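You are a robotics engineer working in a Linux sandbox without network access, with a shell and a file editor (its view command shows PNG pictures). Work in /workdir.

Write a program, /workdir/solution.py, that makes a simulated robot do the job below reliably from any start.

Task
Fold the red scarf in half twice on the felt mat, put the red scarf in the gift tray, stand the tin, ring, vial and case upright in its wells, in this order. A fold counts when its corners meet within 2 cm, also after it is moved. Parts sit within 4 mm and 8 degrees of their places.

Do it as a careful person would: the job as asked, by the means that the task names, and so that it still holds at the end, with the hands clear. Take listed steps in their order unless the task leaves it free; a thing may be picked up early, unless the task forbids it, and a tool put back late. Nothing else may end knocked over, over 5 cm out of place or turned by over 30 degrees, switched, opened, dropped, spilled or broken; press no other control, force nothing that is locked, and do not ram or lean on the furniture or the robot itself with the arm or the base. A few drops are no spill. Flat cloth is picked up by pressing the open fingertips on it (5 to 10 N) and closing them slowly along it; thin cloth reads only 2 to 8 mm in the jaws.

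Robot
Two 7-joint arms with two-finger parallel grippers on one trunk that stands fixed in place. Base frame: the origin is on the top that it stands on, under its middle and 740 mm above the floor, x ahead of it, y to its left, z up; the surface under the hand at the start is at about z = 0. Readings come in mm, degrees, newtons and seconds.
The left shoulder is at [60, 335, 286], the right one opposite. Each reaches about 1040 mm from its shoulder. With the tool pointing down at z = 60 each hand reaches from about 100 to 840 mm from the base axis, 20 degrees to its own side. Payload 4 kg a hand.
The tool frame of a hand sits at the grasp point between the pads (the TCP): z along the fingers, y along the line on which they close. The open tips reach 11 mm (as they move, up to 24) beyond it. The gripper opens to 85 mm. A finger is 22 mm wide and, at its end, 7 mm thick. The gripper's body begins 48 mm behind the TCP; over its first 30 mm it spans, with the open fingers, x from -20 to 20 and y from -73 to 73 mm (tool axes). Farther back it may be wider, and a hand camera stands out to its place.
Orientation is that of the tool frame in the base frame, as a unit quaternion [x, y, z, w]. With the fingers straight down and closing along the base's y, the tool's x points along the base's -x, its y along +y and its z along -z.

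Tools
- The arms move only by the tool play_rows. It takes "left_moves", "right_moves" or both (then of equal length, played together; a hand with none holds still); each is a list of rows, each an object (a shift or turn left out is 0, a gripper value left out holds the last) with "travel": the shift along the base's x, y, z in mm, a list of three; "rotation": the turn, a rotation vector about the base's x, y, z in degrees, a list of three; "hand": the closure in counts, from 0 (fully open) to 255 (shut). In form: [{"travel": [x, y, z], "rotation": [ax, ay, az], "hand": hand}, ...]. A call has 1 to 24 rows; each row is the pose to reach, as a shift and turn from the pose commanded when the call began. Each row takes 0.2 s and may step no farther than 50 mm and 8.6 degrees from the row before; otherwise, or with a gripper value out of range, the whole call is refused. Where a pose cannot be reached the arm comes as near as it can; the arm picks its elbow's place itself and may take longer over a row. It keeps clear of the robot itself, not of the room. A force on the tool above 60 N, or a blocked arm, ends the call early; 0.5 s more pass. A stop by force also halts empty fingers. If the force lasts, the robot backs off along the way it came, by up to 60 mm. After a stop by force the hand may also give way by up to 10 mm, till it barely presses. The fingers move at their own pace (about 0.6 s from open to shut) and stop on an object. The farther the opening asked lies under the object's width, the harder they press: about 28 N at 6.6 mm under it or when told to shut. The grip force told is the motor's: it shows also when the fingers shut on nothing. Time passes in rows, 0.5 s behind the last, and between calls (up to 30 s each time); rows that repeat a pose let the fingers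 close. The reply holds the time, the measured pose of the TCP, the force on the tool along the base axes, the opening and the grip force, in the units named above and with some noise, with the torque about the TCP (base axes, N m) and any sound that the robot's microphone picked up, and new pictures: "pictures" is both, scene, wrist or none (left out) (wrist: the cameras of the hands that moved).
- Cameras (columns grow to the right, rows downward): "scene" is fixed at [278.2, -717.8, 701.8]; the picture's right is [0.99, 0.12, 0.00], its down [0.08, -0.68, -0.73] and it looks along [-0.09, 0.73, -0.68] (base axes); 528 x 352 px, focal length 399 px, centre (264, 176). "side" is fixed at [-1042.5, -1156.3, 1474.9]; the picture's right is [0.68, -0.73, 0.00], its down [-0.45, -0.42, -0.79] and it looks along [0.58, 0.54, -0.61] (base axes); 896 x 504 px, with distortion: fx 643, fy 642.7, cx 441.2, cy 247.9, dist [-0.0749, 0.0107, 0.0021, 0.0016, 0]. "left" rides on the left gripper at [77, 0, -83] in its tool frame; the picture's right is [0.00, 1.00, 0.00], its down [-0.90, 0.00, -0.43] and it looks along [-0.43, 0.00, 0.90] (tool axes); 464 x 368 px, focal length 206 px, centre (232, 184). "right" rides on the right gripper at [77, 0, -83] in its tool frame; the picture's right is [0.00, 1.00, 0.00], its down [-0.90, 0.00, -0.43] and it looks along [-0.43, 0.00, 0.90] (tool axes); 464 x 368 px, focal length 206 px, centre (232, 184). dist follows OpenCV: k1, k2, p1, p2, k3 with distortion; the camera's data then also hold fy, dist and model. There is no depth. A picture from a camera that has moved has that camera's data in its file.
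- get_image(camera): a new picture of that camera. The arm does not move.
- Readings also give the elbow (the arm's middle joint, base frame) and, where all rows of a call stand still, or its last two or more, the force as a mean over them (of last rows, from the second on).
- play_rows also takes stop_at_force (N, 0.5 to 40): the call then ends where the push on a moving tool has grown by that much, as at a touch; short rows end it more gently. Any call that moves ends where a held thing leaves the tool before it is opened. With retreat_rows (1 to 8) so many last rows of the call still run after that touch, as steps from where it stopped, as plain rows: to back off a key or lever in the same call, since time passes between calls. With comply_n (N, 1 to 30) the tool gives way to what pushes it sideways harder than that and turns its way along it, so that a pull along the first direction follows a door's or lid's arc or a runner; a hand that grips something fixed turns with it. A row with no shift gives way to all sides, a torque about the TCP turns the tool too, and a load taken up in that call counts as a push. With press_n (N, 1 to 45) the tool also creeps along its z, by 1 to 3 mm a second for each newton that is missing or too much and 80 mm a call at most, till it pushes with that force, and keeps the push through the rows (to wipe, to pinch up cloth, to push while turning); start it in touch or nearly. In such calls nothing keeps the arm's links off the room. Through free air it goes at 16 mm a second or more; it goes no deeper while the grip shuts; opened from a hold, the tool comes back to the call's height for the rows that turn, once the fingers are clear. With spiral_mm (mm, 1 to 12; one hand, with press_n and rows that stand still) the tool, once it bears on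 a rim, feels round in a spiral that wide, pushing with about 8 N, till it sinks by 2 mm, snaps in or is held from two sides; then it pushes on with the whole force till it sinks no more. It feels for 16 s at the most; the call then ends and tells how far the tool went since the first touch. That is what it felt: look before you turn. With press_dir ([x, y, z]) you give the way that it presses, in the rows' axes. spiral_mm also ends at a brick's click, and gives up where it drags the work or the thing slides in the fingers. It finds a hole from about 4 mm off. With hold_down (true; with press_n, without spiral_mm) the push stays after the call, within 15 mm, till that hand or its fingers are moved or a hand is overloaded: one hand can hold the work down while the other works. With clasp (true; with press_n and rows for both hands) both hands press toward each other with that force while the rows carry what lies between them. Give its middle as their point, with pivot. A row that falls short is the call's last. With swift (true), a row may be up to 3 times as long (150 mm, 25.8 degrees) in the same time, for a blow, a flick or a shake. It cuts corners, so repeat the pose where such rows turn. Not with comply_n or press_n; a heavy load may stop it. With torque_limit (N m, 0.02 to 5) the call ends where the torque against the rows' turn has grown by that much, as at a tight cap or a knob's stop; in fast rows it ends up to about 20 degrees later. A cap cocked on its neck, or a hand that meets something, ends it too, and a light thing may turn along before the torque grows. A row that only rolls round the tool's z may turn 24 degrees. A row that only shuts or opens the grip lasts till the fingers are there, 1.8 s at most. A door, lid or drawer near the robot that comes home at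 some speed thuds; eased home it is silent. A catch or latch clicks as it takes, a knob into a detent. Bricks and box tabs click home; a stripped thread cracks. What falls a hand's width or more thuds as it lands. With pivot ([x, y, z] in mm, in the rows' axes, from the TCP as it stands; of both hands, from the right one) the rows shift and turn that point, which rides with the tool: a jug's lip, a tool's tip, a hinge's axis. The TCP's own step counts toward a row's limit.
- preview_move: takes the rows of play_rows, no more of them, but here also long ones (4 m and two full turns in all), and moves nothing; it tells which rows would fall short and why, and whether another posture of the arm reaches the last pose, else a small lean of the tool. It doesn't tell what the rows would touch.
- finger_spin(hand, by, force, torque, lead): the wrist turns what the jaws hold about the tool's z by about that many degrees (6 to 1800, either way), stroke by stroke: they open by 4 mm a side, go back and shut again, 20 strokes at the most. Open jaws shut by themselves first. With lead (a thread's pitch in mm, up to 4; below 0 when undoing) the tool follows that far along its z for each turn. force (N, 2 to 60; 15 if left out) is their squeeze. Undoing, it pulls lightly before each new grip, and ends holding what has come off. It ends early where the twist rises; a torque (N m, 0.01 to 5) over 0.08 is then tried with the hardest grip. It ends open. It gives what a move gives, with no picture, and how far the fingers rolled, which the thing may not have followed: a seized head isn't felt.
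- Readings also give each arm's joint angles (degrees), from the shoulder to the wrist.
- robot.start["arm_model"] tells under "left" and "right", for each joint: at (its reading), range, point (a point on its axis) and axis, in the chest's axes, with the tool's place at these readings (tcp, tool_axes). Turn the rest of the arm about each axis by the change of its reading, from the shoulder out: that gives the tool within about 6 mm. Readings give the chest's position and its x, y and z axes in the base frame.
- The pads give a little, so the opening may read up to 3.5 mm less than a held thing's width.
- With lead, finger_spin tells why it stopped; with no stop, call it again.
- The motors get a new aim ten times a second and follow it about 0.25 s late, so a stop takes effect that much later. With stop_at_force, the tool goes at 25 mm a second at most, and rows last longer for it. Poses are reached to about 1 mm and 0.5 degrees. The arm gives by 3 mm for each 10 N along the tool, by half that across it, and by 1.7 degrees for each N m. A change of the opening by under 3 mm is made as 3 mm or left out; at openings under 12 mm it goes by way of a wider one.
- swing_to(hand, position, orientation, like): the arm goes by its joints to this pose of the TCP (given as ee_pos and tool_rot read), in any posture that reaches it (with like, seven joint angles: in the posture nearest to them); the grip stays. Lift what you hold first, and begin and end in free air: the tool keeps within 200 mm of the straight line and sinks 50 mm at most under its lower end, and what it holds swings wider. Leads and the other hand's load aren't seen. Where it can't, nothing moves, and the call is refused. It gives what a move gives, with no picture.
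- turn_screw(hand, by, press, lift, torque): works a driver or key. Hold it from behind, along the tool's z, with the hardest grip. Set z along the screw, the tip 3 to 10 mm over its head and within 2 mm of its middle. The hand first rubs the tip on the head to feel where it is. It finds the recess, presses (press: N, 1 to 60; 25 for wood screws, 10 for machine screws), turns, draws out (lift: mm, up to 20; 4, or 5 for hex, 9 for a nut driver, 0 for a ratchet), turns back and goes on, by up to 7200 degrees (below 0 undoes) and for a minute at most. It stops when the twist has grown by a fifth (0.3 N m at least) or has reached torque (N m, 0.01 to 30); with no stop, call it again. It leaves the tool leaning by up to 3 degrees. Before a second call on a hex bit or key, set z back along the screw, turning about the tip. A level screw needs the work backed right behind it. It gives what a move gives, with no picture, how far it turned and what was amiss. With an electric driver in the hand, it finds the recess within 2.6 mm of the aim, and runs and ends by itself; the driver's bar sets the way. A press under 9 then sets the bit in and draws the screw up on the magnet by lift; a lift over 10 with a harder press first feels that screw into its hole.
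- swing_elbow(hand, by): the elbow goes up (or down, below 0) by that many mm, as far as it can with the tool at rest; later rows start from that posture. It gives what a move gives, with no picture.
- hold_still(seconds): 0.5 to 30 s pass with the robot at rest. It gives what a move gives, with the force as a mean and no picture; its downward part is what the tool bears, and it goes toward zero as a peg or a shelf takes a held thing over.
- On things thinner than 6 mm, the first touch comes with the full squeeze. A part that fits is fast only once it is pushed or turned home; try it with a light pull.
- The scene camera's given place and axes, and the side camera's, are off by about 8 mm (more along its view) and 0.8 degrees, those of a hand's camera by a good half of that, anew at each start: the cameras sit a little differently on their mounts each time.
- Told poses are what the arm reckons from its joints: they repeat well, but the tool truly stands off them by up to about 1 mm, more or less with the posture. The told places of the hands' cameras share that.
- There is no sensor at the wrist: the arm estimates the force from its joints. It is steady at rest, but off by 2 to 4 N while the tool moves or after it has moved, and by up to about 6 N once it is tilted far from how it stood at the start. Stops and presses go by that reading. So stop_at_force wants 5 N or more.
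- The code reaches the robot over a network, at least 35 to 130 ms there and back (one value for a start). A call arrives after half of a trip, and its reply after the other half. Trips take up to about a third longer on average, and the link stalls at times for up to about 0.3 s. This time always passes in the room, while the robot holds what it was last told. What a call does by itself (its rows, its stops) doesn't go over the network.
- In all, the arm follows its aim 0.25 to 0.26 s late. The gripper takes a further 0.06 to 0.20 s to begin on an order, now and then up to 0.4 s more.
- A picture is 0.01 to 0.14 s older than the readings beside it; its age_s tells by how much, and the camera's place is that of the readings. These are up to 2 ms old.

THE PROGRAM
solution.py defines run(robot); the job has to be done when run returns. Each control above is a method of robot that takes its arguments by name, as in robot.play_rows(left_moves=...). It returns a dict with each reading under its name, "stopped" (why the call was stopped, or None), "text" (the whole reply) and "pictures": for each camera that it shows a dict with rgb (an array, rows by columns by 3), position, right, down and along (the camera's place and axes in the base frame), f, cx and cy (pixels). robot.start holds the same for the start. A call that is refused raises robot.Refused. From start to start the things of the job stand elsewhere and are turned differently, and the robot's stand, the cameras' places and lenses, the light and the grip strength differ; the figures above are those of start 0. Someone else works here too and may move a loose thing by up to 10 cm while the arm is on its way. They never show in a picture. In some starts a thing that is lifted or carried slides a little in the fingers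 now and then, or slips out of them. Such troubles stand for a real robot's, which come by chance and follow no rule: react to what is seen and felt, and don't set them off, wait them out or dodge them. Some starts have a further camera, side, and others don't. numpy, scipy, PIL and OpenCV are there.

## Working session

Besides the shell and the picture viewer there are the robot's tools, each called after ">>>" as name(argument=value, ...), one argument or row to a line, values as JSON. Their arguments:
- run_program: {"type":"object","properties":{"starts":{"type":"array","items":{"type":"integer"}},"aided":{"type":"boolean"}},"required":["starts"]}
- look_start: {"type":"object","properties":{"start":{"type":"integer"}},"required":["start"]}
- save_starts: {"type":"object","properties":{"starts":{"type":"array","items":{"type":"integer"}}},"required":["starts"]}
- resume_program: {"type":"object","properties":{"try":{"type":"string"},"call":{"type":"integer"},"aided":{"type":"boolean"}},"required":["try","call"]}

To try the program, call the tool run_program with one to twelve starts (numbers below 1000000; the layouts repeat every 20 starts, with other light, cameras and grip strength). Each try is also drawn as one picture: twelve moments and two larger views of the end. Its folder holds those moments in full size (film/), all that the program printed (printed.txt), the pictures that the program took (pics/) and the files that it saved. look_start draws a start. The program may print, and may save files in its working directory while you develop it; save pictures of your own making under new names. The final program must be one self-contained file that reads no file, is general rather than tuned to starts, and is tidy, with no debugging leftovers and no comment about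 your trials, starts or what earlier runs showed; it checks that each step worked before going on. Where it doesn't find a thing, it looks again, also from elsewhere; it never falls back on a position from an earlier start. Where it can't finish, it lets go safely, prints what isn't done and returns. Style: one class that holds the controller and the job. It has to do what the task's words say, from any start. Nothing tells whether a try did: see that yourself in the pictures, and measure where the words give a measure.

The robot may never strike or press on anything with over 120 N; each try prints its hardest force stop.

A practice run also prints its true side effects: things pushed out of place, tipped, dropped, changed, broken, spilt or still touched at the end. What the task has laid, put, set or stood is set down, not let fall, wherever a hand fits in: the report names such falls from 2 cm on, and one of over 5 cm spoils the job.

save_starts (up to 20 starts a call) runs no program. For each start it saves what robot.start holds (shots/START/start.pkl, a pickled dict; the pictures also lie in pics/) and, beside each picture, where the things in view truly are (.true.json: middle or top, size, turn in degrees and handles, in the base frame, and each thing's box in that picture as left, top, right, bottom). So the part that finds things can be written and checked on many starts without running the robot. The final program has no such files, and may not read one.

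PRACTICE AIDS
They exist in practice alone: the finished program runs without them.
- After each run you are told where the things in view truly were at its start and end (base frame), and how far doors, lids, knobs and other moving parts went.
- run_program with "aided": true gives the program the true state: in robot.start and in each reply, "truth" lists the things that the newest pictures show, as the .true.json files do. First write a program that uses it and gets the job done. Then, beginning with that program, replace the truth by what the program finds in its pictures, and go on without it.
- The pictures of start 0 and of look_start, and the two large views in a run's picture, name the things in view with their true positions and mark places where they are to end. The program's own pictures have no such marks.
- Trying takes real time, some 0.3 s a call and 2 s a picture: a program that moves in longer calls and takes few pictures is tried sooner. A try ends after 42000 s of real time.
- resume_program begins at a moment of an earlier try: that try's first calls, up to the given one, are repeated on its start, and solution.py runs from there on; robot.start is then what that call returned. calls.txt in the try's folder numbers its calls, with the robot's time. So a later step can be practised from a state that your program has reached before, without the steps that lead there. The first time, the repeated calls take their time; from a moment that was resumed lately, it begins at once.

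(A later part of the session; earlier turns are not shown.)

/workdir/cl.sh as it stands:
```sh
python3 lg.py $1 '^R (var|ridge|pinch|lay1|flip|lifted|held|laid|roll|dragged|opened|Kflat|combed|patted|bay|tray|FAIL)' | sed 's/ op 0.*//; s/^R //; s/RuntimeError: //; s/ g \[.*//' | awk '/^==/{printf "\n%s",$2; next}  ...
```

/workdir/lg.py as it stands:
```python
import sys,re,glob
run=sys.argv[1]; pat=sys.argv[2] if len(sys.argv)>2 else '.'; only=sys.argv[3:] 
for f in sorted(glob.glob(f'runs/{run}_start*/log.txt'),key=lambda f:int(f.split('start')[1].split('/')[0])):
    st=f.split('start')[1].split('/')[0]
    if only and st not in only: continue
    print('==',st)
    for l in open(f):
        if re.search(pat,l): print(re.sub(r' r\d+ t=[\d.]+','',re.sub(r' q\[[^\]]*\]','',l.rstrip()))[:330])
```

```bash
cd /workdir; sh cl.sh 211 | cut -c1-150; python3 dev/baycrop.py 211 release 0
```

```text
200 33.3 34.6; l5.7 r4.0 [1.7, 1.7]; [148,162,161,159] d [-11,7] [1,7];
   flip [-179,-3] [[1,0],[-3,13],[-5,6],[0,4]] z [4,3,4,4] max 14 top 26
   lifted 0.00 w2.0 [[-7,1],[-6,10],[-9,4],[-11,2]] z [24,12,19,21] max 15 top 112
   held [[30,-1],[28,9],[28,0],[25,-1]] max 10 w 2.0 2.0 mid [-18,60,-37]
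   laid [[29,-2],[29,9],[27,1],[24,0]] max 11 w 2.0 2.0 mid [49,-1,-42]
   roll 46 ['[4,-21,-53]', '[12,5,-56]']
   opened [[-4,0],[7,-2],[-1,-2],[-1,4]] z [11,5,4,5] max 13 top 42
   patted [[-4,-2],[8,-2],[-2,-2],[-2,4]] z [4,4,4,4] max 12 top 41 bay [-107,58,-84,100]
   tray [[-4,-1],[6,-1],[-2,-1],[-2,3]] z [5,4,5,5] max 10 top 39
201 29.1 26.6; l5.4 r5.2 [1.5, 1.5]; [161,143,154,163] d [-2,2] [-11,2];
   flip [-184,-7] [[0,0],[-17,5],[-11,4],[-6,1]] z [5,3,4,4] max 18 top 28
   lifted 0.00 w1.9 [[-5,5],[-22,1],[-18,-1],[-12,4]] z [25,16,14,26] max 20 top 114
   held [[30,-4],[21,1],[24,-3],[23,-5]] max 12 w 1.9 1.9 mid [-22,58,-35]
   laid [[31,-5],[21,1],[25,-3],[24,-5]] max 12 w 1.9 1.9 mid [43,0,-47]
   roll 60 ['[6,-21,-53]', '[13,5,-55]']
   opened [[6,-10],[1,6],[-4,2],[-2,2]] z [30,5,4,8] max 31 top 37
   patted [[0,-5],[4,5],[-2,0],[0,1]] z [5,5,4,7] max 11 top 36 bay [-107,66,-82,102]
   tray [[0,-9],[4,6],[-3,1],[-1,2]] z [17,5,4,5] max 20 top 37
202 18.0 17.8; l4.7 r2.3 r1.9 r1.9 [1.6, 1.6]; [160,150,154,158] d [2,3] [-4,3];
   flip [-171,-6] [[-1,0],[-9,8],[-6,4],[-10,-1]] z [11,3,4,4] max 14 top 24
   lifted 0.00 w2.0 [[0,11],[-5,9],[2,6],[-7,8]] z [21,3,9,18] max 19 top 101
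   held [[25,8],[27,11],[31,7],[19,7]] max 13 w 2.0 2.0 mid [-22,59,-42]
   laid [[25,10],[16,9],[31,6],[18,7]] max 17 w 2.0 2.0 mid [42,-4,-44]
   roll 46 ['[8,-21,-52]', '[-10,5,-56]']
   opened [[17,-1],[-6,-5],[-6,-12],[-4,18]] z [22,4,5,22] max 35 top 49
   patted [[18,-2],[-7,-4],[-8,-12],[-4,18]] z [11,5,9,14] max 32 top 48 bay [-103,63,-101,86]
   tray [[5,0],[-1,-6],[-1,-14],[-2,19]] z [8,4,4,9] max 33 top 47
203 17.8 17.0; l6.2 r4.3 [1.7, 1.7]; [158,145,155,161] d [-3,2] [-10,1];
   flip [-174,-2] [[0,2],[-7,9],[-3,7],[-8,0]] z [4,3,4,4] max 10 top 27
   lifted 0.00 w2.0 [[-8,11],[-6,7],[-4,5],[-13,5]] z [15,14,15,19] max 10 top 108
   held [[22,7],[18,5],[26,4],[21,3]] max 14 w 2.0 2.3 mid [-16,62,-35]
   laid [[23,7],[19,5],[26,4],[21,3]] max 13 w 2.0 2.0 mid [46,1,-49]
   roll 60 ['[6,-21,-52]', '[14,5,-55]']
   opened [[5,-1],[-1,3],[-4,-5],[-1,2]] z [29,6,8,18] max 24 top 44
   patted [[1,0],[2,0],[-4,-3],[0,2]] z [26,5,4,13] max 23 top 43 bay [-99,73,-78,104]
   tray [[0,0],[4,0],[-4,-3],[0,3]] z [16,4,4,7] max 13 top 41
204 16.7 17.1; l6.1 r5.4 [1.6, 1.6]; [152,163,164,161] d [-9,7] [-1,6];
   flip [-174,-1] [[1,1],[1,18],[0,12],[0,6]] z [4,3,3,4] max 17 top 26
   lifted 0.00 w2.4 [[-4,0],[-4,12],[-11,3],[-11,3]] z [19,7,15,20] max 17 top 112
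   held [[28,-4],[22,10],[23,1],[20,0]] max 16 w 2.4 2.0 mid [-20,62,-35]
   laid [[25,-2],[23,11],[23,1],[20,1]] max 14 w 2.0 2.0 mid [49,3,-40]
   roll 46 ['[14,-21,-51]', '[-4,12,-56]']
   opened [[-4,-1],[7,-1],[-1,-3],[-3,6]] z [11,6,6,10] max 13 top 49
   patted [[-5,0],[7,-2],[0,-4],[-3,6]] z [9,5,5,9] max 13 top 49 bay [-93,71,-81,104]
   tray [[-6,1],[9,-4],[0,-4],[-3,6]] z [5,4,5,5] max 16 top 48
206 15.9 18.1; l5.8 r8.4 [1.6, 1.6]; [159,160,160,162] d [-3,5] [0,5];
   flip [-171,1] [[1,4],[2,19],[2,14],[-4,6]] z [4,4,4,4] max 15 top 28
   lifted 0.00 w2.0 [[3,7],[7,19],[5,14],[-10,4]] z [23,11,15,25] max 27 top 102
   held [[30,-7],[31,9],[31,3],[17,-8]] max 22 w 2.0 2.0 mid [-19,60,-38]
   laid [[26,-3],[31,12],[31,7],[12,-7]] max 27 w 1.6 2.0 mid [47,-3,-43]
   roll 46 ['[0,-21,-53]', '[11,11,-55]']
   opened [[-2,0],[6,-6],[4,-8],[-8,14]] z [35,5,7,5] max 34 top 50
   patted [[-7,2],[8,-8],[6,-8],[-7,14]] z [12,6,7,4] max 27 top 49 bay [-114,53,-98,89]
   tray [[-2,0],[2,-7],[0,-8],[-2,14]] z [24,5,6,5] max 24 top 44
209 33.6 33.4; l6.3 r6.2 [1.6, 1.6]; [152,159,161,160] d [-8,6] [-2,6];
   flip [-173,-3] [[1,2],[-3,17],[-2,12],[-1,7]] z [5,3,4,4] max 16 top 25
   lifted 0.00 w1.9 [[0,7],[-3,13],[-4,8],[-9,7]] z [15,11,15,18] max 11 top 105
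   held [[30,6],[21,6],[23,0],[19,2]] max 14 w 1.9 1.9 mid [-20,61,-37]
   laid [[30,6],[21,6],[22,1],[18,3]] max 12 w 1.9 1.9 mid [43,1,-50]
   roll 60 ['[-10,-21,-52]', '[17,5,-54]']
   opened [[2,-7],[0,2],[-2,-3],[0,8]] z [15,4,5,6] max 18 top 43
   patted [[1,-6],[1,2],[-2,-3],[0,8]] z [10,4,5,5] max 15 top 43 bay [-96,69,-84,98]
   tray [[-2,-7],[2,3],[0,-3],[0,7]] z [10,4,5,5] max 15 top 39
211 29.5 27.6; l6.6 r6.0 [1.5, 1.5]; [148,161,162,157] d [-9,7] [-1,5];
   flip [-175,0] [[-1,1],[-2,21],[-2,16],[0,8]] z [4,3,4,4] max 20 top 29
   lifted 0.00 w2.1 [[-10,5],[-7,16],[-13,7],[-14,11]] z [18,10,19,18] max 14 top 111
   held [[26,1],[18,8],[22,0],[19,5]] max 11 w 2.1 2.1 mid [-16,62,-35]
   laid [[25,2],[21,9],[20,3],[19,7]] max 9 w 2.1 2.1 mid [46,2,-47]
   roll 60 ['[16,-22,-50]', '[-2,10,-56]']
   opened [[2,-2],[1,-2],[-6,1],[2,4]] z [32,21,24,26] max 12 top 59
   patted [[-3,-2],[5,-2],[-4,0],[3,4]] z [22,12,14,16] max 13 top 54 bay [-103,72,-82,104]
   tray [[-7,-2],[6,-2],[-4,0],[4,4]] z [18,9,11,12] max 16 top 52
212 32.9 33.7; l7.7 r6.8 [1.5, 1.5]; [149,160,160,157] d [-8,7] [0,8];
   flip [-178,-3] [[-3,1],[-6,19],[-6,10],[-5,25]] z [12,3,3,14] max 24 top 25
   lifted 0.00 w1.9 [[-6,11],[-8,16],[-11,8],[-14,19]] z [16,9,15,15] max 11 top 111
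   held [[28,6],[17,7],[26,0],[15,7]] max 18 w 1.9 1.9 mid [-19,60,-37]
   laid [[29,7],[14,7],[25,2],[15,8]] max 17 w 1.9 1.9 mid [44,-4,-38]
   roll 46 ['[-4,-22,-53]', '[9,21,-52]']
   opened [[9,-12],[-6,13],[-8,-3],[4,3]] z [18,10,6,14] max 30 top 40
   patted [[8,-13],[-6,14],[-6,-4],[4,2]] z [11,8,4,10] max 31 top 38 bay [-95,62,-94,89]
   tray [[2,-11],[-2,15],[-3,-5],[4,2]] z [13,4,4,8] max 28 top 36
215 19.2 18.0; l5.7 r6.1 [1.5, 1.5]; [161,161,162,163] d [-2,3] [-1,4];
   flip [-174,-1] [[-1,1],[1,21],[1,18],[-6,3]] z [4,3,4,3] max 20 top 25
   lifted 0.00 w2.1 [[-8,7],[-1,18],[-8,13],[-18,5]] z [15,11,14,18] max 23 top 109
   held [[29,6],[22,15],[25,8],[19,3]] max 13 w 2.1 2.1 mid [-17,61,-36]
   laid [[29,6],[17,13],[24,7],[18,3]] max 14 w 2.1 2.1 mid [41,2,-47]
   roll 60 ['[-3,-23,-52]', '[6,18,-54]']
   opened [[3,-7],[-1,5],[-1,-9],[0,10]] z [16,8,9,12] max 19 top 57
   patted [[3,-7],[-1,5],[-1,-9],[0,10]] z [16,8,9,12] max 19 top 57 bay [-91,71,-79,104]
   tray [[2,-8],[-1,6],[-1,-8],[1,10]] z [12,4,10,15] max 19 top 54
217 23.2 23.6; l6.1 r5.2 [1.6, 1.6]; [144,159,162,155] d [-11,6] [-3,6];
   flip [-172,-3] [[0,1],[-2,18],[-1,11],[-3,5]] z [4,3,4,4] max 17 top 26
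   lifted 0.00 w1.9 [[-6,4],[-4,15],[-6,7],[-10,6]] z [14,8,13,15] max 13 top 106
   held [[30,5],[22,10],[26,3],[23,3]] max 9 w 1.9 1.9 mid [-18,62,-37]
   laid [[31,4],[25,11],[27,4],[24,4]] max 9 w 1.9 1.9 mid [51,-2,-47]
   roll 60 ['[6,-21,-52]', '[14,5,-55]']
   opened [[4,-4],[7,-1],[-6,-1],[-4,5]] z [22,6,19,17] max 18 top 52
   patted [[1,-3],[8,0],[-5,-1],[-4,5]] z [18,6,16,15] max 16 top 51 bay [-90,79,-82,100]
   tray [[1,-4],[8,0],[-4,-1],[-4,5]] z [18,6,14,13] max 15 top 49
218 15.7 16.5; l6.3 r4.9 [1.6, 1.6]; [160,162,164,162] d [-2,3] [-2,3];
   flip [-178,-6] [[2,1],[-1,18],[1,16],[1,6]] z [5,3,4,4] max 17 top 25
   lifted 0.00 w1.9 [[-12,2],[-5,14],[-12,8],[-15,3]] z [15,10,13,16] max 16 top 121
   held [[31,7],[20,11],[30,11],[25,3]] max 13 w 1.9 1.9 mid [-17,63,-36]
   laid [[30,6],[15,16],[29,10],[24,4]] max 19 w 1.9 1.9 mid [49,-2,-43]
   roll 46 ['[-5,-21,-53]', '[4,5,-57]']
   opened [[0,-4],[6,10],[-3,-4],[-2,-2]] z [17,4,9,14] max 20 top 46
   patted [[-1,-5],[6,10],[-3,-4],[-2,-2]] z [16,4,9,14] max 20 top 46 bay [-113,59,-85,102]
   tray [[-2,-6],[9,11],[-4,-3],[-4,-2]] z [30,4,7,10] max 33 top 40
```

View /workdir/t1.png

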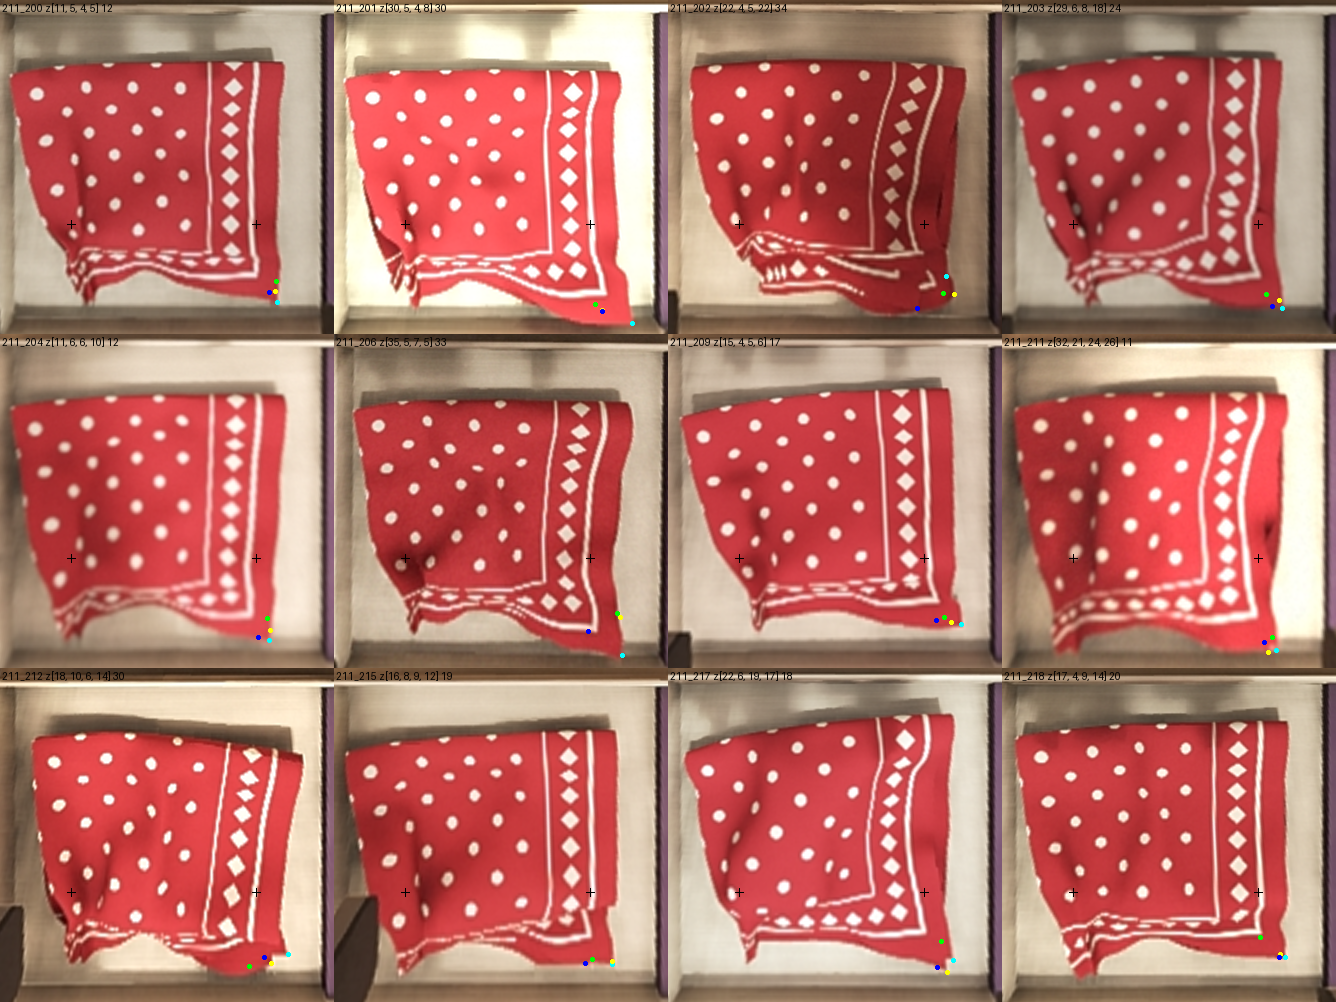

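```bash
cd /workdir
for s in 206 202 212; do python3 lg.py 211 'raise_edge|take_corners|stow_scarf|release' $s | head -26 | cut -c1-215; done
```

```text
== 206
[64 raise_edge ] r[511.7,-157.3,179.7] F[-1,0,0] w0.0 g18
[65 raise_edge ] l[319.0,-109.9,93.7] F[1,-1,1] w61.6 g0
[66 raise_edge ] l[316.5,-112.2,23.2] F[0,0,2] w61.6 g0 S[[473,-124,4],[473,-109,4],[473,-114,4],[467,-122,4]] top25 op0.25
[67 raise_edge ] l[316.2,-112.1,22.2] F[-1,1,8] w62.8 g2 S[[473,-125,4],[473,-109,4],[472,-114,4],[467,-123,4]] top24 op0.25
[68 raise_edge ] l[341.8,-113.7,28.6] F[-3,1,7] w4.8 g0 S[[467,-131,3],[471,-111,4],[469,-116,4],[460,-127,3]] top34 op0.23
[70 raise_edge ] l[373.0,-83.3,109.7] F[2,-1,0] w2.0 g22 S[[474,-121,24],[478,-109,11],[476,-114,15],[461,-124,26]] top103 op0.19
[71 raise_edge ] r[511.3,-157.1,179.4] F[-2,0,0] w0.0 g18 S[[474,-121,23],[478,-109,11],[476,-114,15],[461,-124,25]] top102 op0.19
[72 take_corners ] r[444.9,-106.7,36.8] F[2,-2,1] w66.0 g0 S[[474,-121,23],[478,-109,11],[476,-114,15],[461,-124,26]] top102 op0.19
[73 take_corners ] r[453.9,-106.0,31.4] F[0,-3,3] w2.0 g22 S[[479,-118,18],[475,-107,7],[478,-110,11],[469,-117,26]] top102 op0.18
[74 stow_scarf ] l[349.8,-52.6,223.5] F[0,-2,1] w1.6 g21 r[465.1,-55.9,223.9] F[-1,-2,-1] w2.0 g22 S[[493,-53,226],[499,-56,211],[497,-55,216],[481,-56,230]] top230 op0.08
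[75 stow_scarf ] l[377.1,-369.2,221.7] F[1,-2,1] w1.6 g22 r[376.1,-485.2,223.3] F[0,1,0] w2.0 g22 S[[379,-512,225],[376,-517,210],[377,-516,215],[376,-499,229]] top229 op0.08
[76 stow_scarf ] l[376.9,-368.8,221.9] F[2,-2,0] w1.6 g22 r[376.2,-484.7,223.5] F[0,1,0] w2.0 g22 S[[379,-512,225],[376,-517,210],[377,-516,215],[376,-498,229]] top229 op0.08
[77 stow_scarf ] l[247.8,-368.6,68.7] F[2,-2,2] w1.6 g22 r[242.4,-486.2,68.6] F[1,2,1] w2.0 g22 S[[244,-512,67],[247,-515,52],[246,-515,57],[242,-499,73]] top73 op0.17
[78 release ] l[247.6,-368.0,67.8] F[1,-1,1] w30.0 g0 r[243.0,-486.2,68.6] F[0,0,1] w30.0 g0 S[[233,-503,65],[235,-509,46],[237,-508,54],[231,-488,66]] top66 op0.19
[79 release ] l[248.0,-368.3,139.1] F[0,0,0] w29.6 g0 r[241.7,-486.3,139.2] F[-1,0,0] w30.0 g0 S[[207,-507,35],[214,-513,5],[212,-515,7],[201,-493,5]] top50 op0.2
[81 release ] r[299.6,-434.3,179.9] F[0,-3,0] w85.2 g0
[82 release ] r[299.5,-434.5,179.9] F[0,-3,0] w85.2 g0
[83 release ] r[263.4,-488.8,109.1] F[1,0,1] w0.0 g16
[92 stow_scarf ] r[299.3,-432.4,220.0] F[-1,0,0] w85.2 g0
[93 stow_scarf ] r[299.0,-432.5,219.7] F[-1,0,0] w85.2 g0
== 202
[72 raise_edge ] r[512.8,-86.6,180.3] F[0,2,2] w0.0 g16
[73 raise_edge ] l[319.7,-45.8,93.6] F[-2,0,-1] w61.6 g0
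[74 raise_edge ] l[319.1,-46.8,24.2] F[-1,-1,1] w61.6 g0 S[[472,-56,10],[464,-48,3],[467,-52,4],[463,-57,4]] top24 op0.25
[75 raise_edge ] l[319.5,-47.2,22.4] F[-2,2,9] w62.8 g2 S[[472,-56,11],[464,-48,3],[467,-52,4],[463,-57,4]] top24 op0.25
[76 raise_edge ] l[346.2,-47.8,28.2] F[-6,-1,9] w7.2 g0 S[[468,-60,11],[464,-48,3],[467,-51,4],[463,-57,4]] top35 op0.22
[78 raise_edge ] l[376.5,-17.4,111.5] F[-2,-1,0] w2.0 g16 S[[473,-45,21],[468,-47,3],[475,-50,8],[465,-48,18]] top101 op0.18
[79 raise_edge ] r[512.9,-86.6,180.4] F[0,3,2] w0.0 g17 S[[473,-45,21],[468,-47,3],[475,-50,9],[466,-48,18]] top101 op0.18
[80 take_corners ] r[452.5,-41.3,39.9] F[3,0,11] w66.0 g0 S[[474,-45,21],[468,-47,3],[476,-49,10],[466,-48,19]] top101 op0.18
[81 take_corners ] r[459.7,-40.4,36.7] F[-2,-1,17] w2.0 g18 S[[475,-44,16],[472,-47,11],[477,-50,11],[471,-43,20]] top101 op0.17
[82 stow_scarf ] l[354.6,13.9,222.3] F[-2,0,0] w2.0 g16 r[470.6,9.6,218.2] F[-1,2,2] w2.0 g18 S[[493,9,205],[496,2,204],[501,3,207],[488,9,209]] top217 op0.09
[83 stow_scarf ] l[374.6,-173.2,223.4] F[-2,-1,0] w2.0 g15 r[374.9,-289.3,223.3] F[1,3,0] w2.0 g18 S[[375,-313,212],[369,-315,211],[369,-320,214],[375,-307,215]] top220 op0.09
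[84 stow_scarf ] l[374.6,-173.2,223.2] F[-2,-1,0] w2.0 g16 r[374.9,-289.3,223.3] F[1,3,0] w2.0 g18
[85 stow_scarf ] l[241.6,-173.3,67.7] F[-1,-2,0] w2.0 g15 r[249.2,-291.2,70.0] F[0,4,1] w2.0 g18 S[[247,-315,58],[235,-306,62],[242,-322,62],[248,-309,62]] top67 op0.18
[86 release ] l[241.2,-173.4,67.4] F[-1,0,2] w30.0 g0 r[249.4,-291.1,69.5] F[1,2,1] w30.0 g0 S[[243,-312,37],[232,-303,55],[230,-309,61],[234,-283,52]] top61 op0.2
[87 release ] l[241.2,-174.1,137.8] F[-2,0,2] w30.0 g0 r[249.5,-291.4,140.0] F[0,3,2] w30.0 g0 S[[224,-310,22],[201,-314,4],[201,-321,5],[203,-291,22]] top49 op0.22
[89 release ] r[301.0,-233.0,180.4] F[1,1,1] w85.2 g0
[90 release ] r[301.1,-233.5,180.2] F[1,1,1] w85.2 g0
[91 release ] r[268.3,-293.7,110.3] F[0,3,1] w0.0 g17
[100 stow_scarf ] r[300.0,-230.7,221.1] F[2,1,3] w85.2 g0
[101 stow_scarf ] r[300.1,-230.9,220.9] F[2,1,3] w85.2 g0
== 212
[57 raise_edge ] r[519.3,-116.6,180.2] F[2,-1,-1] w0.0 g34
[58 raise_edge ] l[318.2,-73.8,93.4] F[0,1,1] w61.4 g0
[59 raise_edge ] l[316.8,-76.4,24.3] F[-1,2,-1] w61.4 g0 S[[477,-86,12],[473,-68,3],[473,-77,3],[474,-62,14]] top25 op0.26
[60 raise_edge ] l[316.5,-76.6,22.1] F[-1,2,8] w62.5 g2 S[[477,-87,12],[473,-68,3],[473,-77,3],[474,-62,14]] top25 op0.26
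[61 raise_edge ] l[344.1,-77.7,28.0] F[-4,0,7] w6.7 g0 S[[473,-91,11],[473,-68,3],[472,-77,3],[473,-67,15]] top34 op0.23
[63 raise_edge ] l[376.3,-43.8,116.7] F[-2,1,0] w1.9 g36 S[[473,-77,17],[471,-70,9],[468,-79,15],[465,-68,16]] top111 op0.18
[64 raise_edge ] r[519.0,-116.6,180.5] F[0,0,-1] w0.0 g34 S[[473,-76,16],[471,-71,9],[468,-79,15],[465,-68,15]] top111 op0.18
[65 take_corners ] r[446.4,-67.9,35.7] F[2,-1,-1] w65.9 g0 S[[473,-76,16],[470,-71,9],[468,-79,15],[465,-68,15]] top111 op0.18
[66 take_corners ] r[455.4,-66.7,30.6] F[2,0,1] w1.9 g40 S[[479,-65,12],[462,-71,13],[473,-75,14],[463,-67,16]] top111 op0.16
[67 stow_scarf ] l[350.9,-12.2,222.2] F[0,2,0] w1.9 g35 r[470.6,-16.1,223.6] F[0,0,-1] w1.9 g41 S[[500,-12,213],[489,-22,215],[496,-17,220],[484,-16,214]] top222 op0.08
[68 stow_scarf ] l[324.2,-322.9,221.0] F[-1,-2,-2] w1.9 g35 r[325.0,-442.1,223.6] F[0,2,0] w1.9 g40 S[[330,-472,214],[321,-457,216],[325,-467,220],[325,-456,214]] top222 op0.08
[69 stow_scarf ] l[324.1,-322.0,222.1] F[0,-1,-3] w1.9 g36 r[325.2,-441.6,223.8] F[0,2,0] w1.9 g40 S[[330,-471,214],[321,-457,216],[325,-467,221],[325,-456,214]] top223 op0.08
[70 stow_scarf ] l[197.0,-322.4,68.5] F[0,-3,0] w1.9 g35 r[192.5,-448.4,67.7] F[1,3,-1] w1.9 g40 S[[201,-473,51],[192,-459,56],[194,-471,57],[195,-459,55]] top70 op0.17
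[71 release ] l[197.5,-322.3,68.4] F[0,-2,0] w30.0 g0 r[193.1,-449.2,68.8] F[1,0,-1] w30.0 g0 S[[168,-469,18],[153,-444,10],[151,-460,6],[162,-454,13]] top40 op0.2
[72 release ] l[196.7,-321.2,138.4] F[-2,1,0] w30.0 g0 r[192.7,-448.5,137.8] F[1,1,0] w30.0 g0 S[[168,-469,18],[153,-444,10],[151,-460,6],[163,-454,14]] top40 op0.2
[74 release ] r[308.1,-407.8,179.5] F[1,0,-1] w85.1 g0
[75 release ] r[307.5,-408.3,179.2] F[2,0,-1] w85.1 g0
[76 release ] r[216.9,-450.1,110.8] F[2,1,-1] w0.0 g32
[85 stow_scarf ] r[309.3,-404.8,220.2] F[0,0,0] w85.1 g0
[86 stow_scarf ] r[308.9,-405.1,219.9] F[0,0,0] w85.1 g0
```

```bash
cd /workdir; cat dev/exp13.py | cut -c1-200; python3 lg.py 154 '.' | tail -32 | cut -c1-230
```

```text
from exp6 import *
import glob
class S(W):
    def setup(s,src='148'):
        d=pickle.load(open(sorted(glob.glob(f'/workdir/runs/{src}_start{START}/v0[45]*outline_from_right.pkl'))[1],'rb'))
        s.mount['right']=d['mount']; s.insert=d['insert']; s.scarf={h:np.array([400,s.insert[1]+537,0.]) for h in SIDES}
    def abreast(s,middle,z,angle,half,roll=0.,width=0.):
        """Poses of both hands side by side on a line; they lean apart, and farther where their reach asks."""
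        along,across=np.r_[s.heading(angle),0],np.r_[s.heading(angle-90),0]
        tilts,rolls=np.mgrid[10:37,-40:41].reshape(2,-1).astype(float); poses={}
        for side,sign in SIDES.items():
            tip=np.r_[middle,z]+sign*half*along
            t,r=np.radians([sign*tilts,rolls])[...,None]
            wrists=tip+(WRIST+24)*(np.sin(t)*along+np.cos(t)*(np.sin(r)*across+np.cos(r)*UP))
            reach=np.linalg.norm(wrists-s.shoulder[side],axis=1)
            cramp=np.max([NEAR-reach,reach-FAR,(300 if side=='left' else 240)-wrists[:,0],0*reach],0)
            k=np.argmin(100*cramp+(rolls-roll)**2+tilts**2)
            rot=Rot.from_rotvec(along*np.radians(rolls[k]))*s.tool(180+angle,sign*tilts[k])
            poses[side]=(tip-s.tip(width)*rot.apply(UP),rot)
        return poses
    def both(s,stations): 
        P=[s.abreast(*q) for q in stations]; return {h:[p[h] for p in P] for h in SIDES}
    def rel(s,name,turn=0.):
        C=s.corners(); t=s.truth['red scarf']; D=max(np.linalg.norm(C[i]-C[j]) for i in range(4) for j in range(i))
        P=s.turned(C[:,:2]-C[:,:2].mean(0),-turn)
        log('R',name,ri(P),'z',ri(C[:,2]),'max',round(D),'top',round(t['top_z']),'w',s.width('left'),s.width('right'))
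    def spine(s,depth=42.,force=8.,roll=2.5,layroll=25.):
        c=s.corners()[:,:2].mean(0); s.rel('before')
        view=s.view_from('right',s.within('right',c+[-80,130],250,660),200.,180.)
        o=s.cloth_outline(view,12.); top=o[:,1].max(); band=o[np.abs(o[:,1]-top+28)<12]; x0,x1=band[:,0].min(),band[:,0].max()
        e=o[(o[:,1]>top-25)&(o[:,0]>x0+20)&(o[:,0]<x1-15)]; k=np.polyfit(e[:,0],e[:,1],1); angle=np.degrees(np.arctan(k[0]))
        xm=(x0+x1)/2+1; half=(x1-x0)/2-19; apex=np.array([xm,np.polyval(k,xm)])
        log('R spine',ri([x0,x1]),r1(apex),r1(angle),r1(half),'len',round(apex[1]-c[1]))
        n=s.heading(angle+90); W0=depth+8; half=max(half,59.)
        def at(w,above): return (apex+n*(w/2-depth),MAT+3.5+above,angle,half,roll,w)
        for h in ('right','left'):
            pos,rot=s.abreast(*at(W0,90))[h]; s.rise(h,pos[2]); log('R travel',h,s.travel(h,pos,rot,grip=W0))
        log('R down',s.move(s.both([at(W0,20),at(W0,1.5)]),step=25.))
        s.press({h:[{}]*4 for h in SIDES},force); s.rows({h:[{}] for h in SIDES},pictures='both'); s.rel('landed')
        p0=s.abreast(*at(W0,0))
        s.press({h:[{'hand':s.counts(w),'travel':(s.abreast(*at(w,0))[h][0]-p0[h][0]).tolist()} for w in np.linspace(W0,6,8)[1:]] for h in SIDES},force)
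        s.shut(SIDES); s.rows({h:[{}] for h in SIDES},pictures='both'); s.rel('shut')
        g=apex-n*depth; H=215.
        s.carry_cloth(s.both([(g-n*a,z,angle,half,r) for a,z,r in ((0,20,roll),(25,70,0),(55,150,0),(60,H,0))]),25.)
        s.rows({h:[{}]*3 for h in SIDES},pictures='scene'); s.rel('hang')
        ta=s.insert[5]; bay=s.insert[:2]+s.turned([0,BAY],ta); u=s.heading(ta)
        a,b=g-n*60,bay-u*100
        s.carry_cloth(s.both([(a+(b-a)*f+[40*np.sin(np.pi*f),0],H,angle+(90+ta-angle)*min(1,1.3*f),half,layroll*f) for f in np.linspace(0,1,9)[1:]]),30.)
        s.rows({h:[{}]*5 for h in SIDES},pictures='scene'); s.rel('over',90)
        s.carry_cloth(s.both([(bay+u*x,z,90+ta,half,r) for x,z,r in ((-98,175,layroll),(-85,150,layroll),(35,42,layroll),(58,16,layroll*.6))]),20.)
        s.rows({h:[{}] for h in SIDES},pictures='both'); s.rel('laid',-90)
        s.grip(SIDES,12,22); s.move({h:[s.pos(h)+25*UP,s.pos(h)+90*UP] for h in SIDES},step=25.)
        s.rows({h:[{}] for h in SIDES},pictures='both'); s.rel('tray',-90); log('R corners-bay',ri(s.corners()[:,:2].mean(0)-bay))
[1 resumed ] r[421.2,-60.4,130.5] F[-1,0,1] w85.1 g0 S[[473,-76,5],[474,-69,3],[474,-74,4],[467,-76,4]] top24 op0.25 tin[565,-610,13]y148t0 ring[143,-638,13]y179t0 vial[202,-559,21]y-104t0 case[487,-625,15]y161t0 tray[292,-378,15]
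R before [[1,-2],[2,5],[2,0],[-5,-2]] z [5,3,4,4] max 10 top 24 w 84.8 85.1
[2 spine ] r[391.6,56.7,199.6] F[-2,-1,-1] w85.1 g0
[3 spine ] r[391.3,56.9,200.1] F[-2,-1,-1] w85.1 g0
R spine [283,466] [375.8,95.6] 3.9 72.4 len 169
[4 spine ] r[301.1,72.6,116.5] F[0,1,-1] w50.1 g0
R travel right True
[5 spine ] l[452.9,83.7,117.2] F[-1,1,0] w50.1 g0
R travel left True
[6 spine ] l[451.9,84.0,28.0] F[1,3,1] w50.1 g0 r[301.6,73.2,27.6] F[1,-1,3] w50.4 g0 S[[472,-77,5],[474,-69,3],[474,-74,4],[467,-76,4]] top24 op0.25
R down True
[7 spine ] l[452.4,81.8,26.5] F[-2,0,8] w50.7 g1 r[301.6,73.5,27.2] F[0,-2,7] w50.7 g1
[8 spine ] l[452.4,81.8,26.5] F[-2,0,8] w50.7 g2 r[301.6,73.5,27.1] F[0,-2,7] w50.7 g2
R landed [[0,-3],[2,5],[2,0],[-5,-2]] z [5,3,4,4] max 10 top 24 w 50.7 50.7
[9 spine ] l[455.1,62.2,30.0] F[-1,4,9] w5.9 g1 r[302.6,52.2,29.9] F[0,2,7] w5.6 g0 S[[474,-73,4],[474,-69,3],[474,-73,4],[467,-73,4]] top25 op0.21
[10 shut ] l[455.4,60.3,29.9] F[-1,1,7] w2.0 g28 r[302.6,51.7,29.8] F[1,1,7] w2.0 g28 S[[473,-72,5],[474,-69,3],[474,-73,4],[467,-72,4]] top25 op0.21
[11 spine ] l[455.4,60.3,29.9] F[-1,1,7] w2.0 g27 r[302.6,51.7,29.8] F[1,1,7] w2.0 g28
R shut [[1,0],[2,2],[2,-2],[-5,0]] z [5,3,4,4] max 8 top 25 w 2.0 2.0
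[12 spine ] l[458.2,0.3,234.7] F[0,0,-1] w2.0 g28 r[305.4,-12.8,236.4] F[1,0,-1] w2.0 g28 S[[473,-36,81],[466,-3,71],[472,-3,74],[461,-34,81]] top229 op0.06
[13 spine ] l[458.3,-0.7,233.7] F[-1,0,-1] w2.0 g27 r[305.7,-12.7,235.6] F[1,0,-1] w2.0 g28 S[[472,-36,80],[466,-6,70],[472,-7,73],[461,-34,80]] top228 op0.06
R hang [[4,-15],[-2,15],[4,14],[-7,-13]] z [80,70,73,80] max 32 top 228 w 2.0 2.0
[14 spine ] l[199.8,-261.2,236.5] F[0,-1,0] w2.0 g28 r[201.2,-413.7,237.1] F[0,2,1] w2.0 g27 S[[207,-248,80],[164,-254,77],[174,-246,79],[205,-257,81]] top232 op0.06
[15 spine ] l[200.4,-260.5,237.1] F[0,0,0] w2.0 g28 r[201.5,-413.5,237.1] F[0,2,2] w2.0 g28 S[[218,-248,82],[177,-253,76],[189,-245,79],[215,-257,83]] top232 op0.06
R over [[3,-18],[-2,23],[6,11],[-6,-15]] z [82,76,79,83] max 42 top 232 w 2.0 2.0
[16 spine ] l[354.4,-260.2,39.4] F[0,0,-1] w2.0 g28 r[355.5,-413.7,38.7] F[-1,0,0] w2.0 g28 S[[232,-245,4],[211,-263,4],[216,-249,4],[230,-256,5]] top34 op0.2
[17 spine ] l[354.5,-260.3,39.2] F[0,0,-1] w2.0 g28 r[355.5,-413.6,38.9] F[-1,0,0] w2.0 g28 S[[232,-245,4],[211,-263,4],[216,-249,4],[231,-256,5]] top34 op0.2 tray[292,-377,15]y-90t0
R laid [[-8,10],[10,-12],[-4,-6],[3,8]] z [4,4,4,5] max 28 top 34 w 2.0 2.0
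[18 spine ] l[354.6,-260.1,39.1] F[0,0,-1] w22.1 g0 r[355.5,-413.7,38.7] F[-1,-1,0] w22.1 g0 S[[232,-245,4],[210,-263,4],[216,-248,5],[230,-256,5]] top31 op0.21
[19 spine ] l[354.8,-260.2,129.3] F[1,0,-1] w22.1 g0 r[355.1,-413.6,128.7] F[-2,-1,-1] w22.1 g0 S[[232,-245,4],[215,-260,5],[217,-248,5],[231,-256,5]] top30 op0.22
[20 spine ] l[354.8,-260.2,128.8] F[1,0,-1] w22.1 g0 r[355.0,-413.6,128.4] F[-2,-1,-1] w22.1 g0
R tray [[-7,8],[8,-9],[-4,-7],[4,7]] z [4,5,5,5] max 23 top 30 w 22.1 22.1
R corners-bay [-67,85]
```

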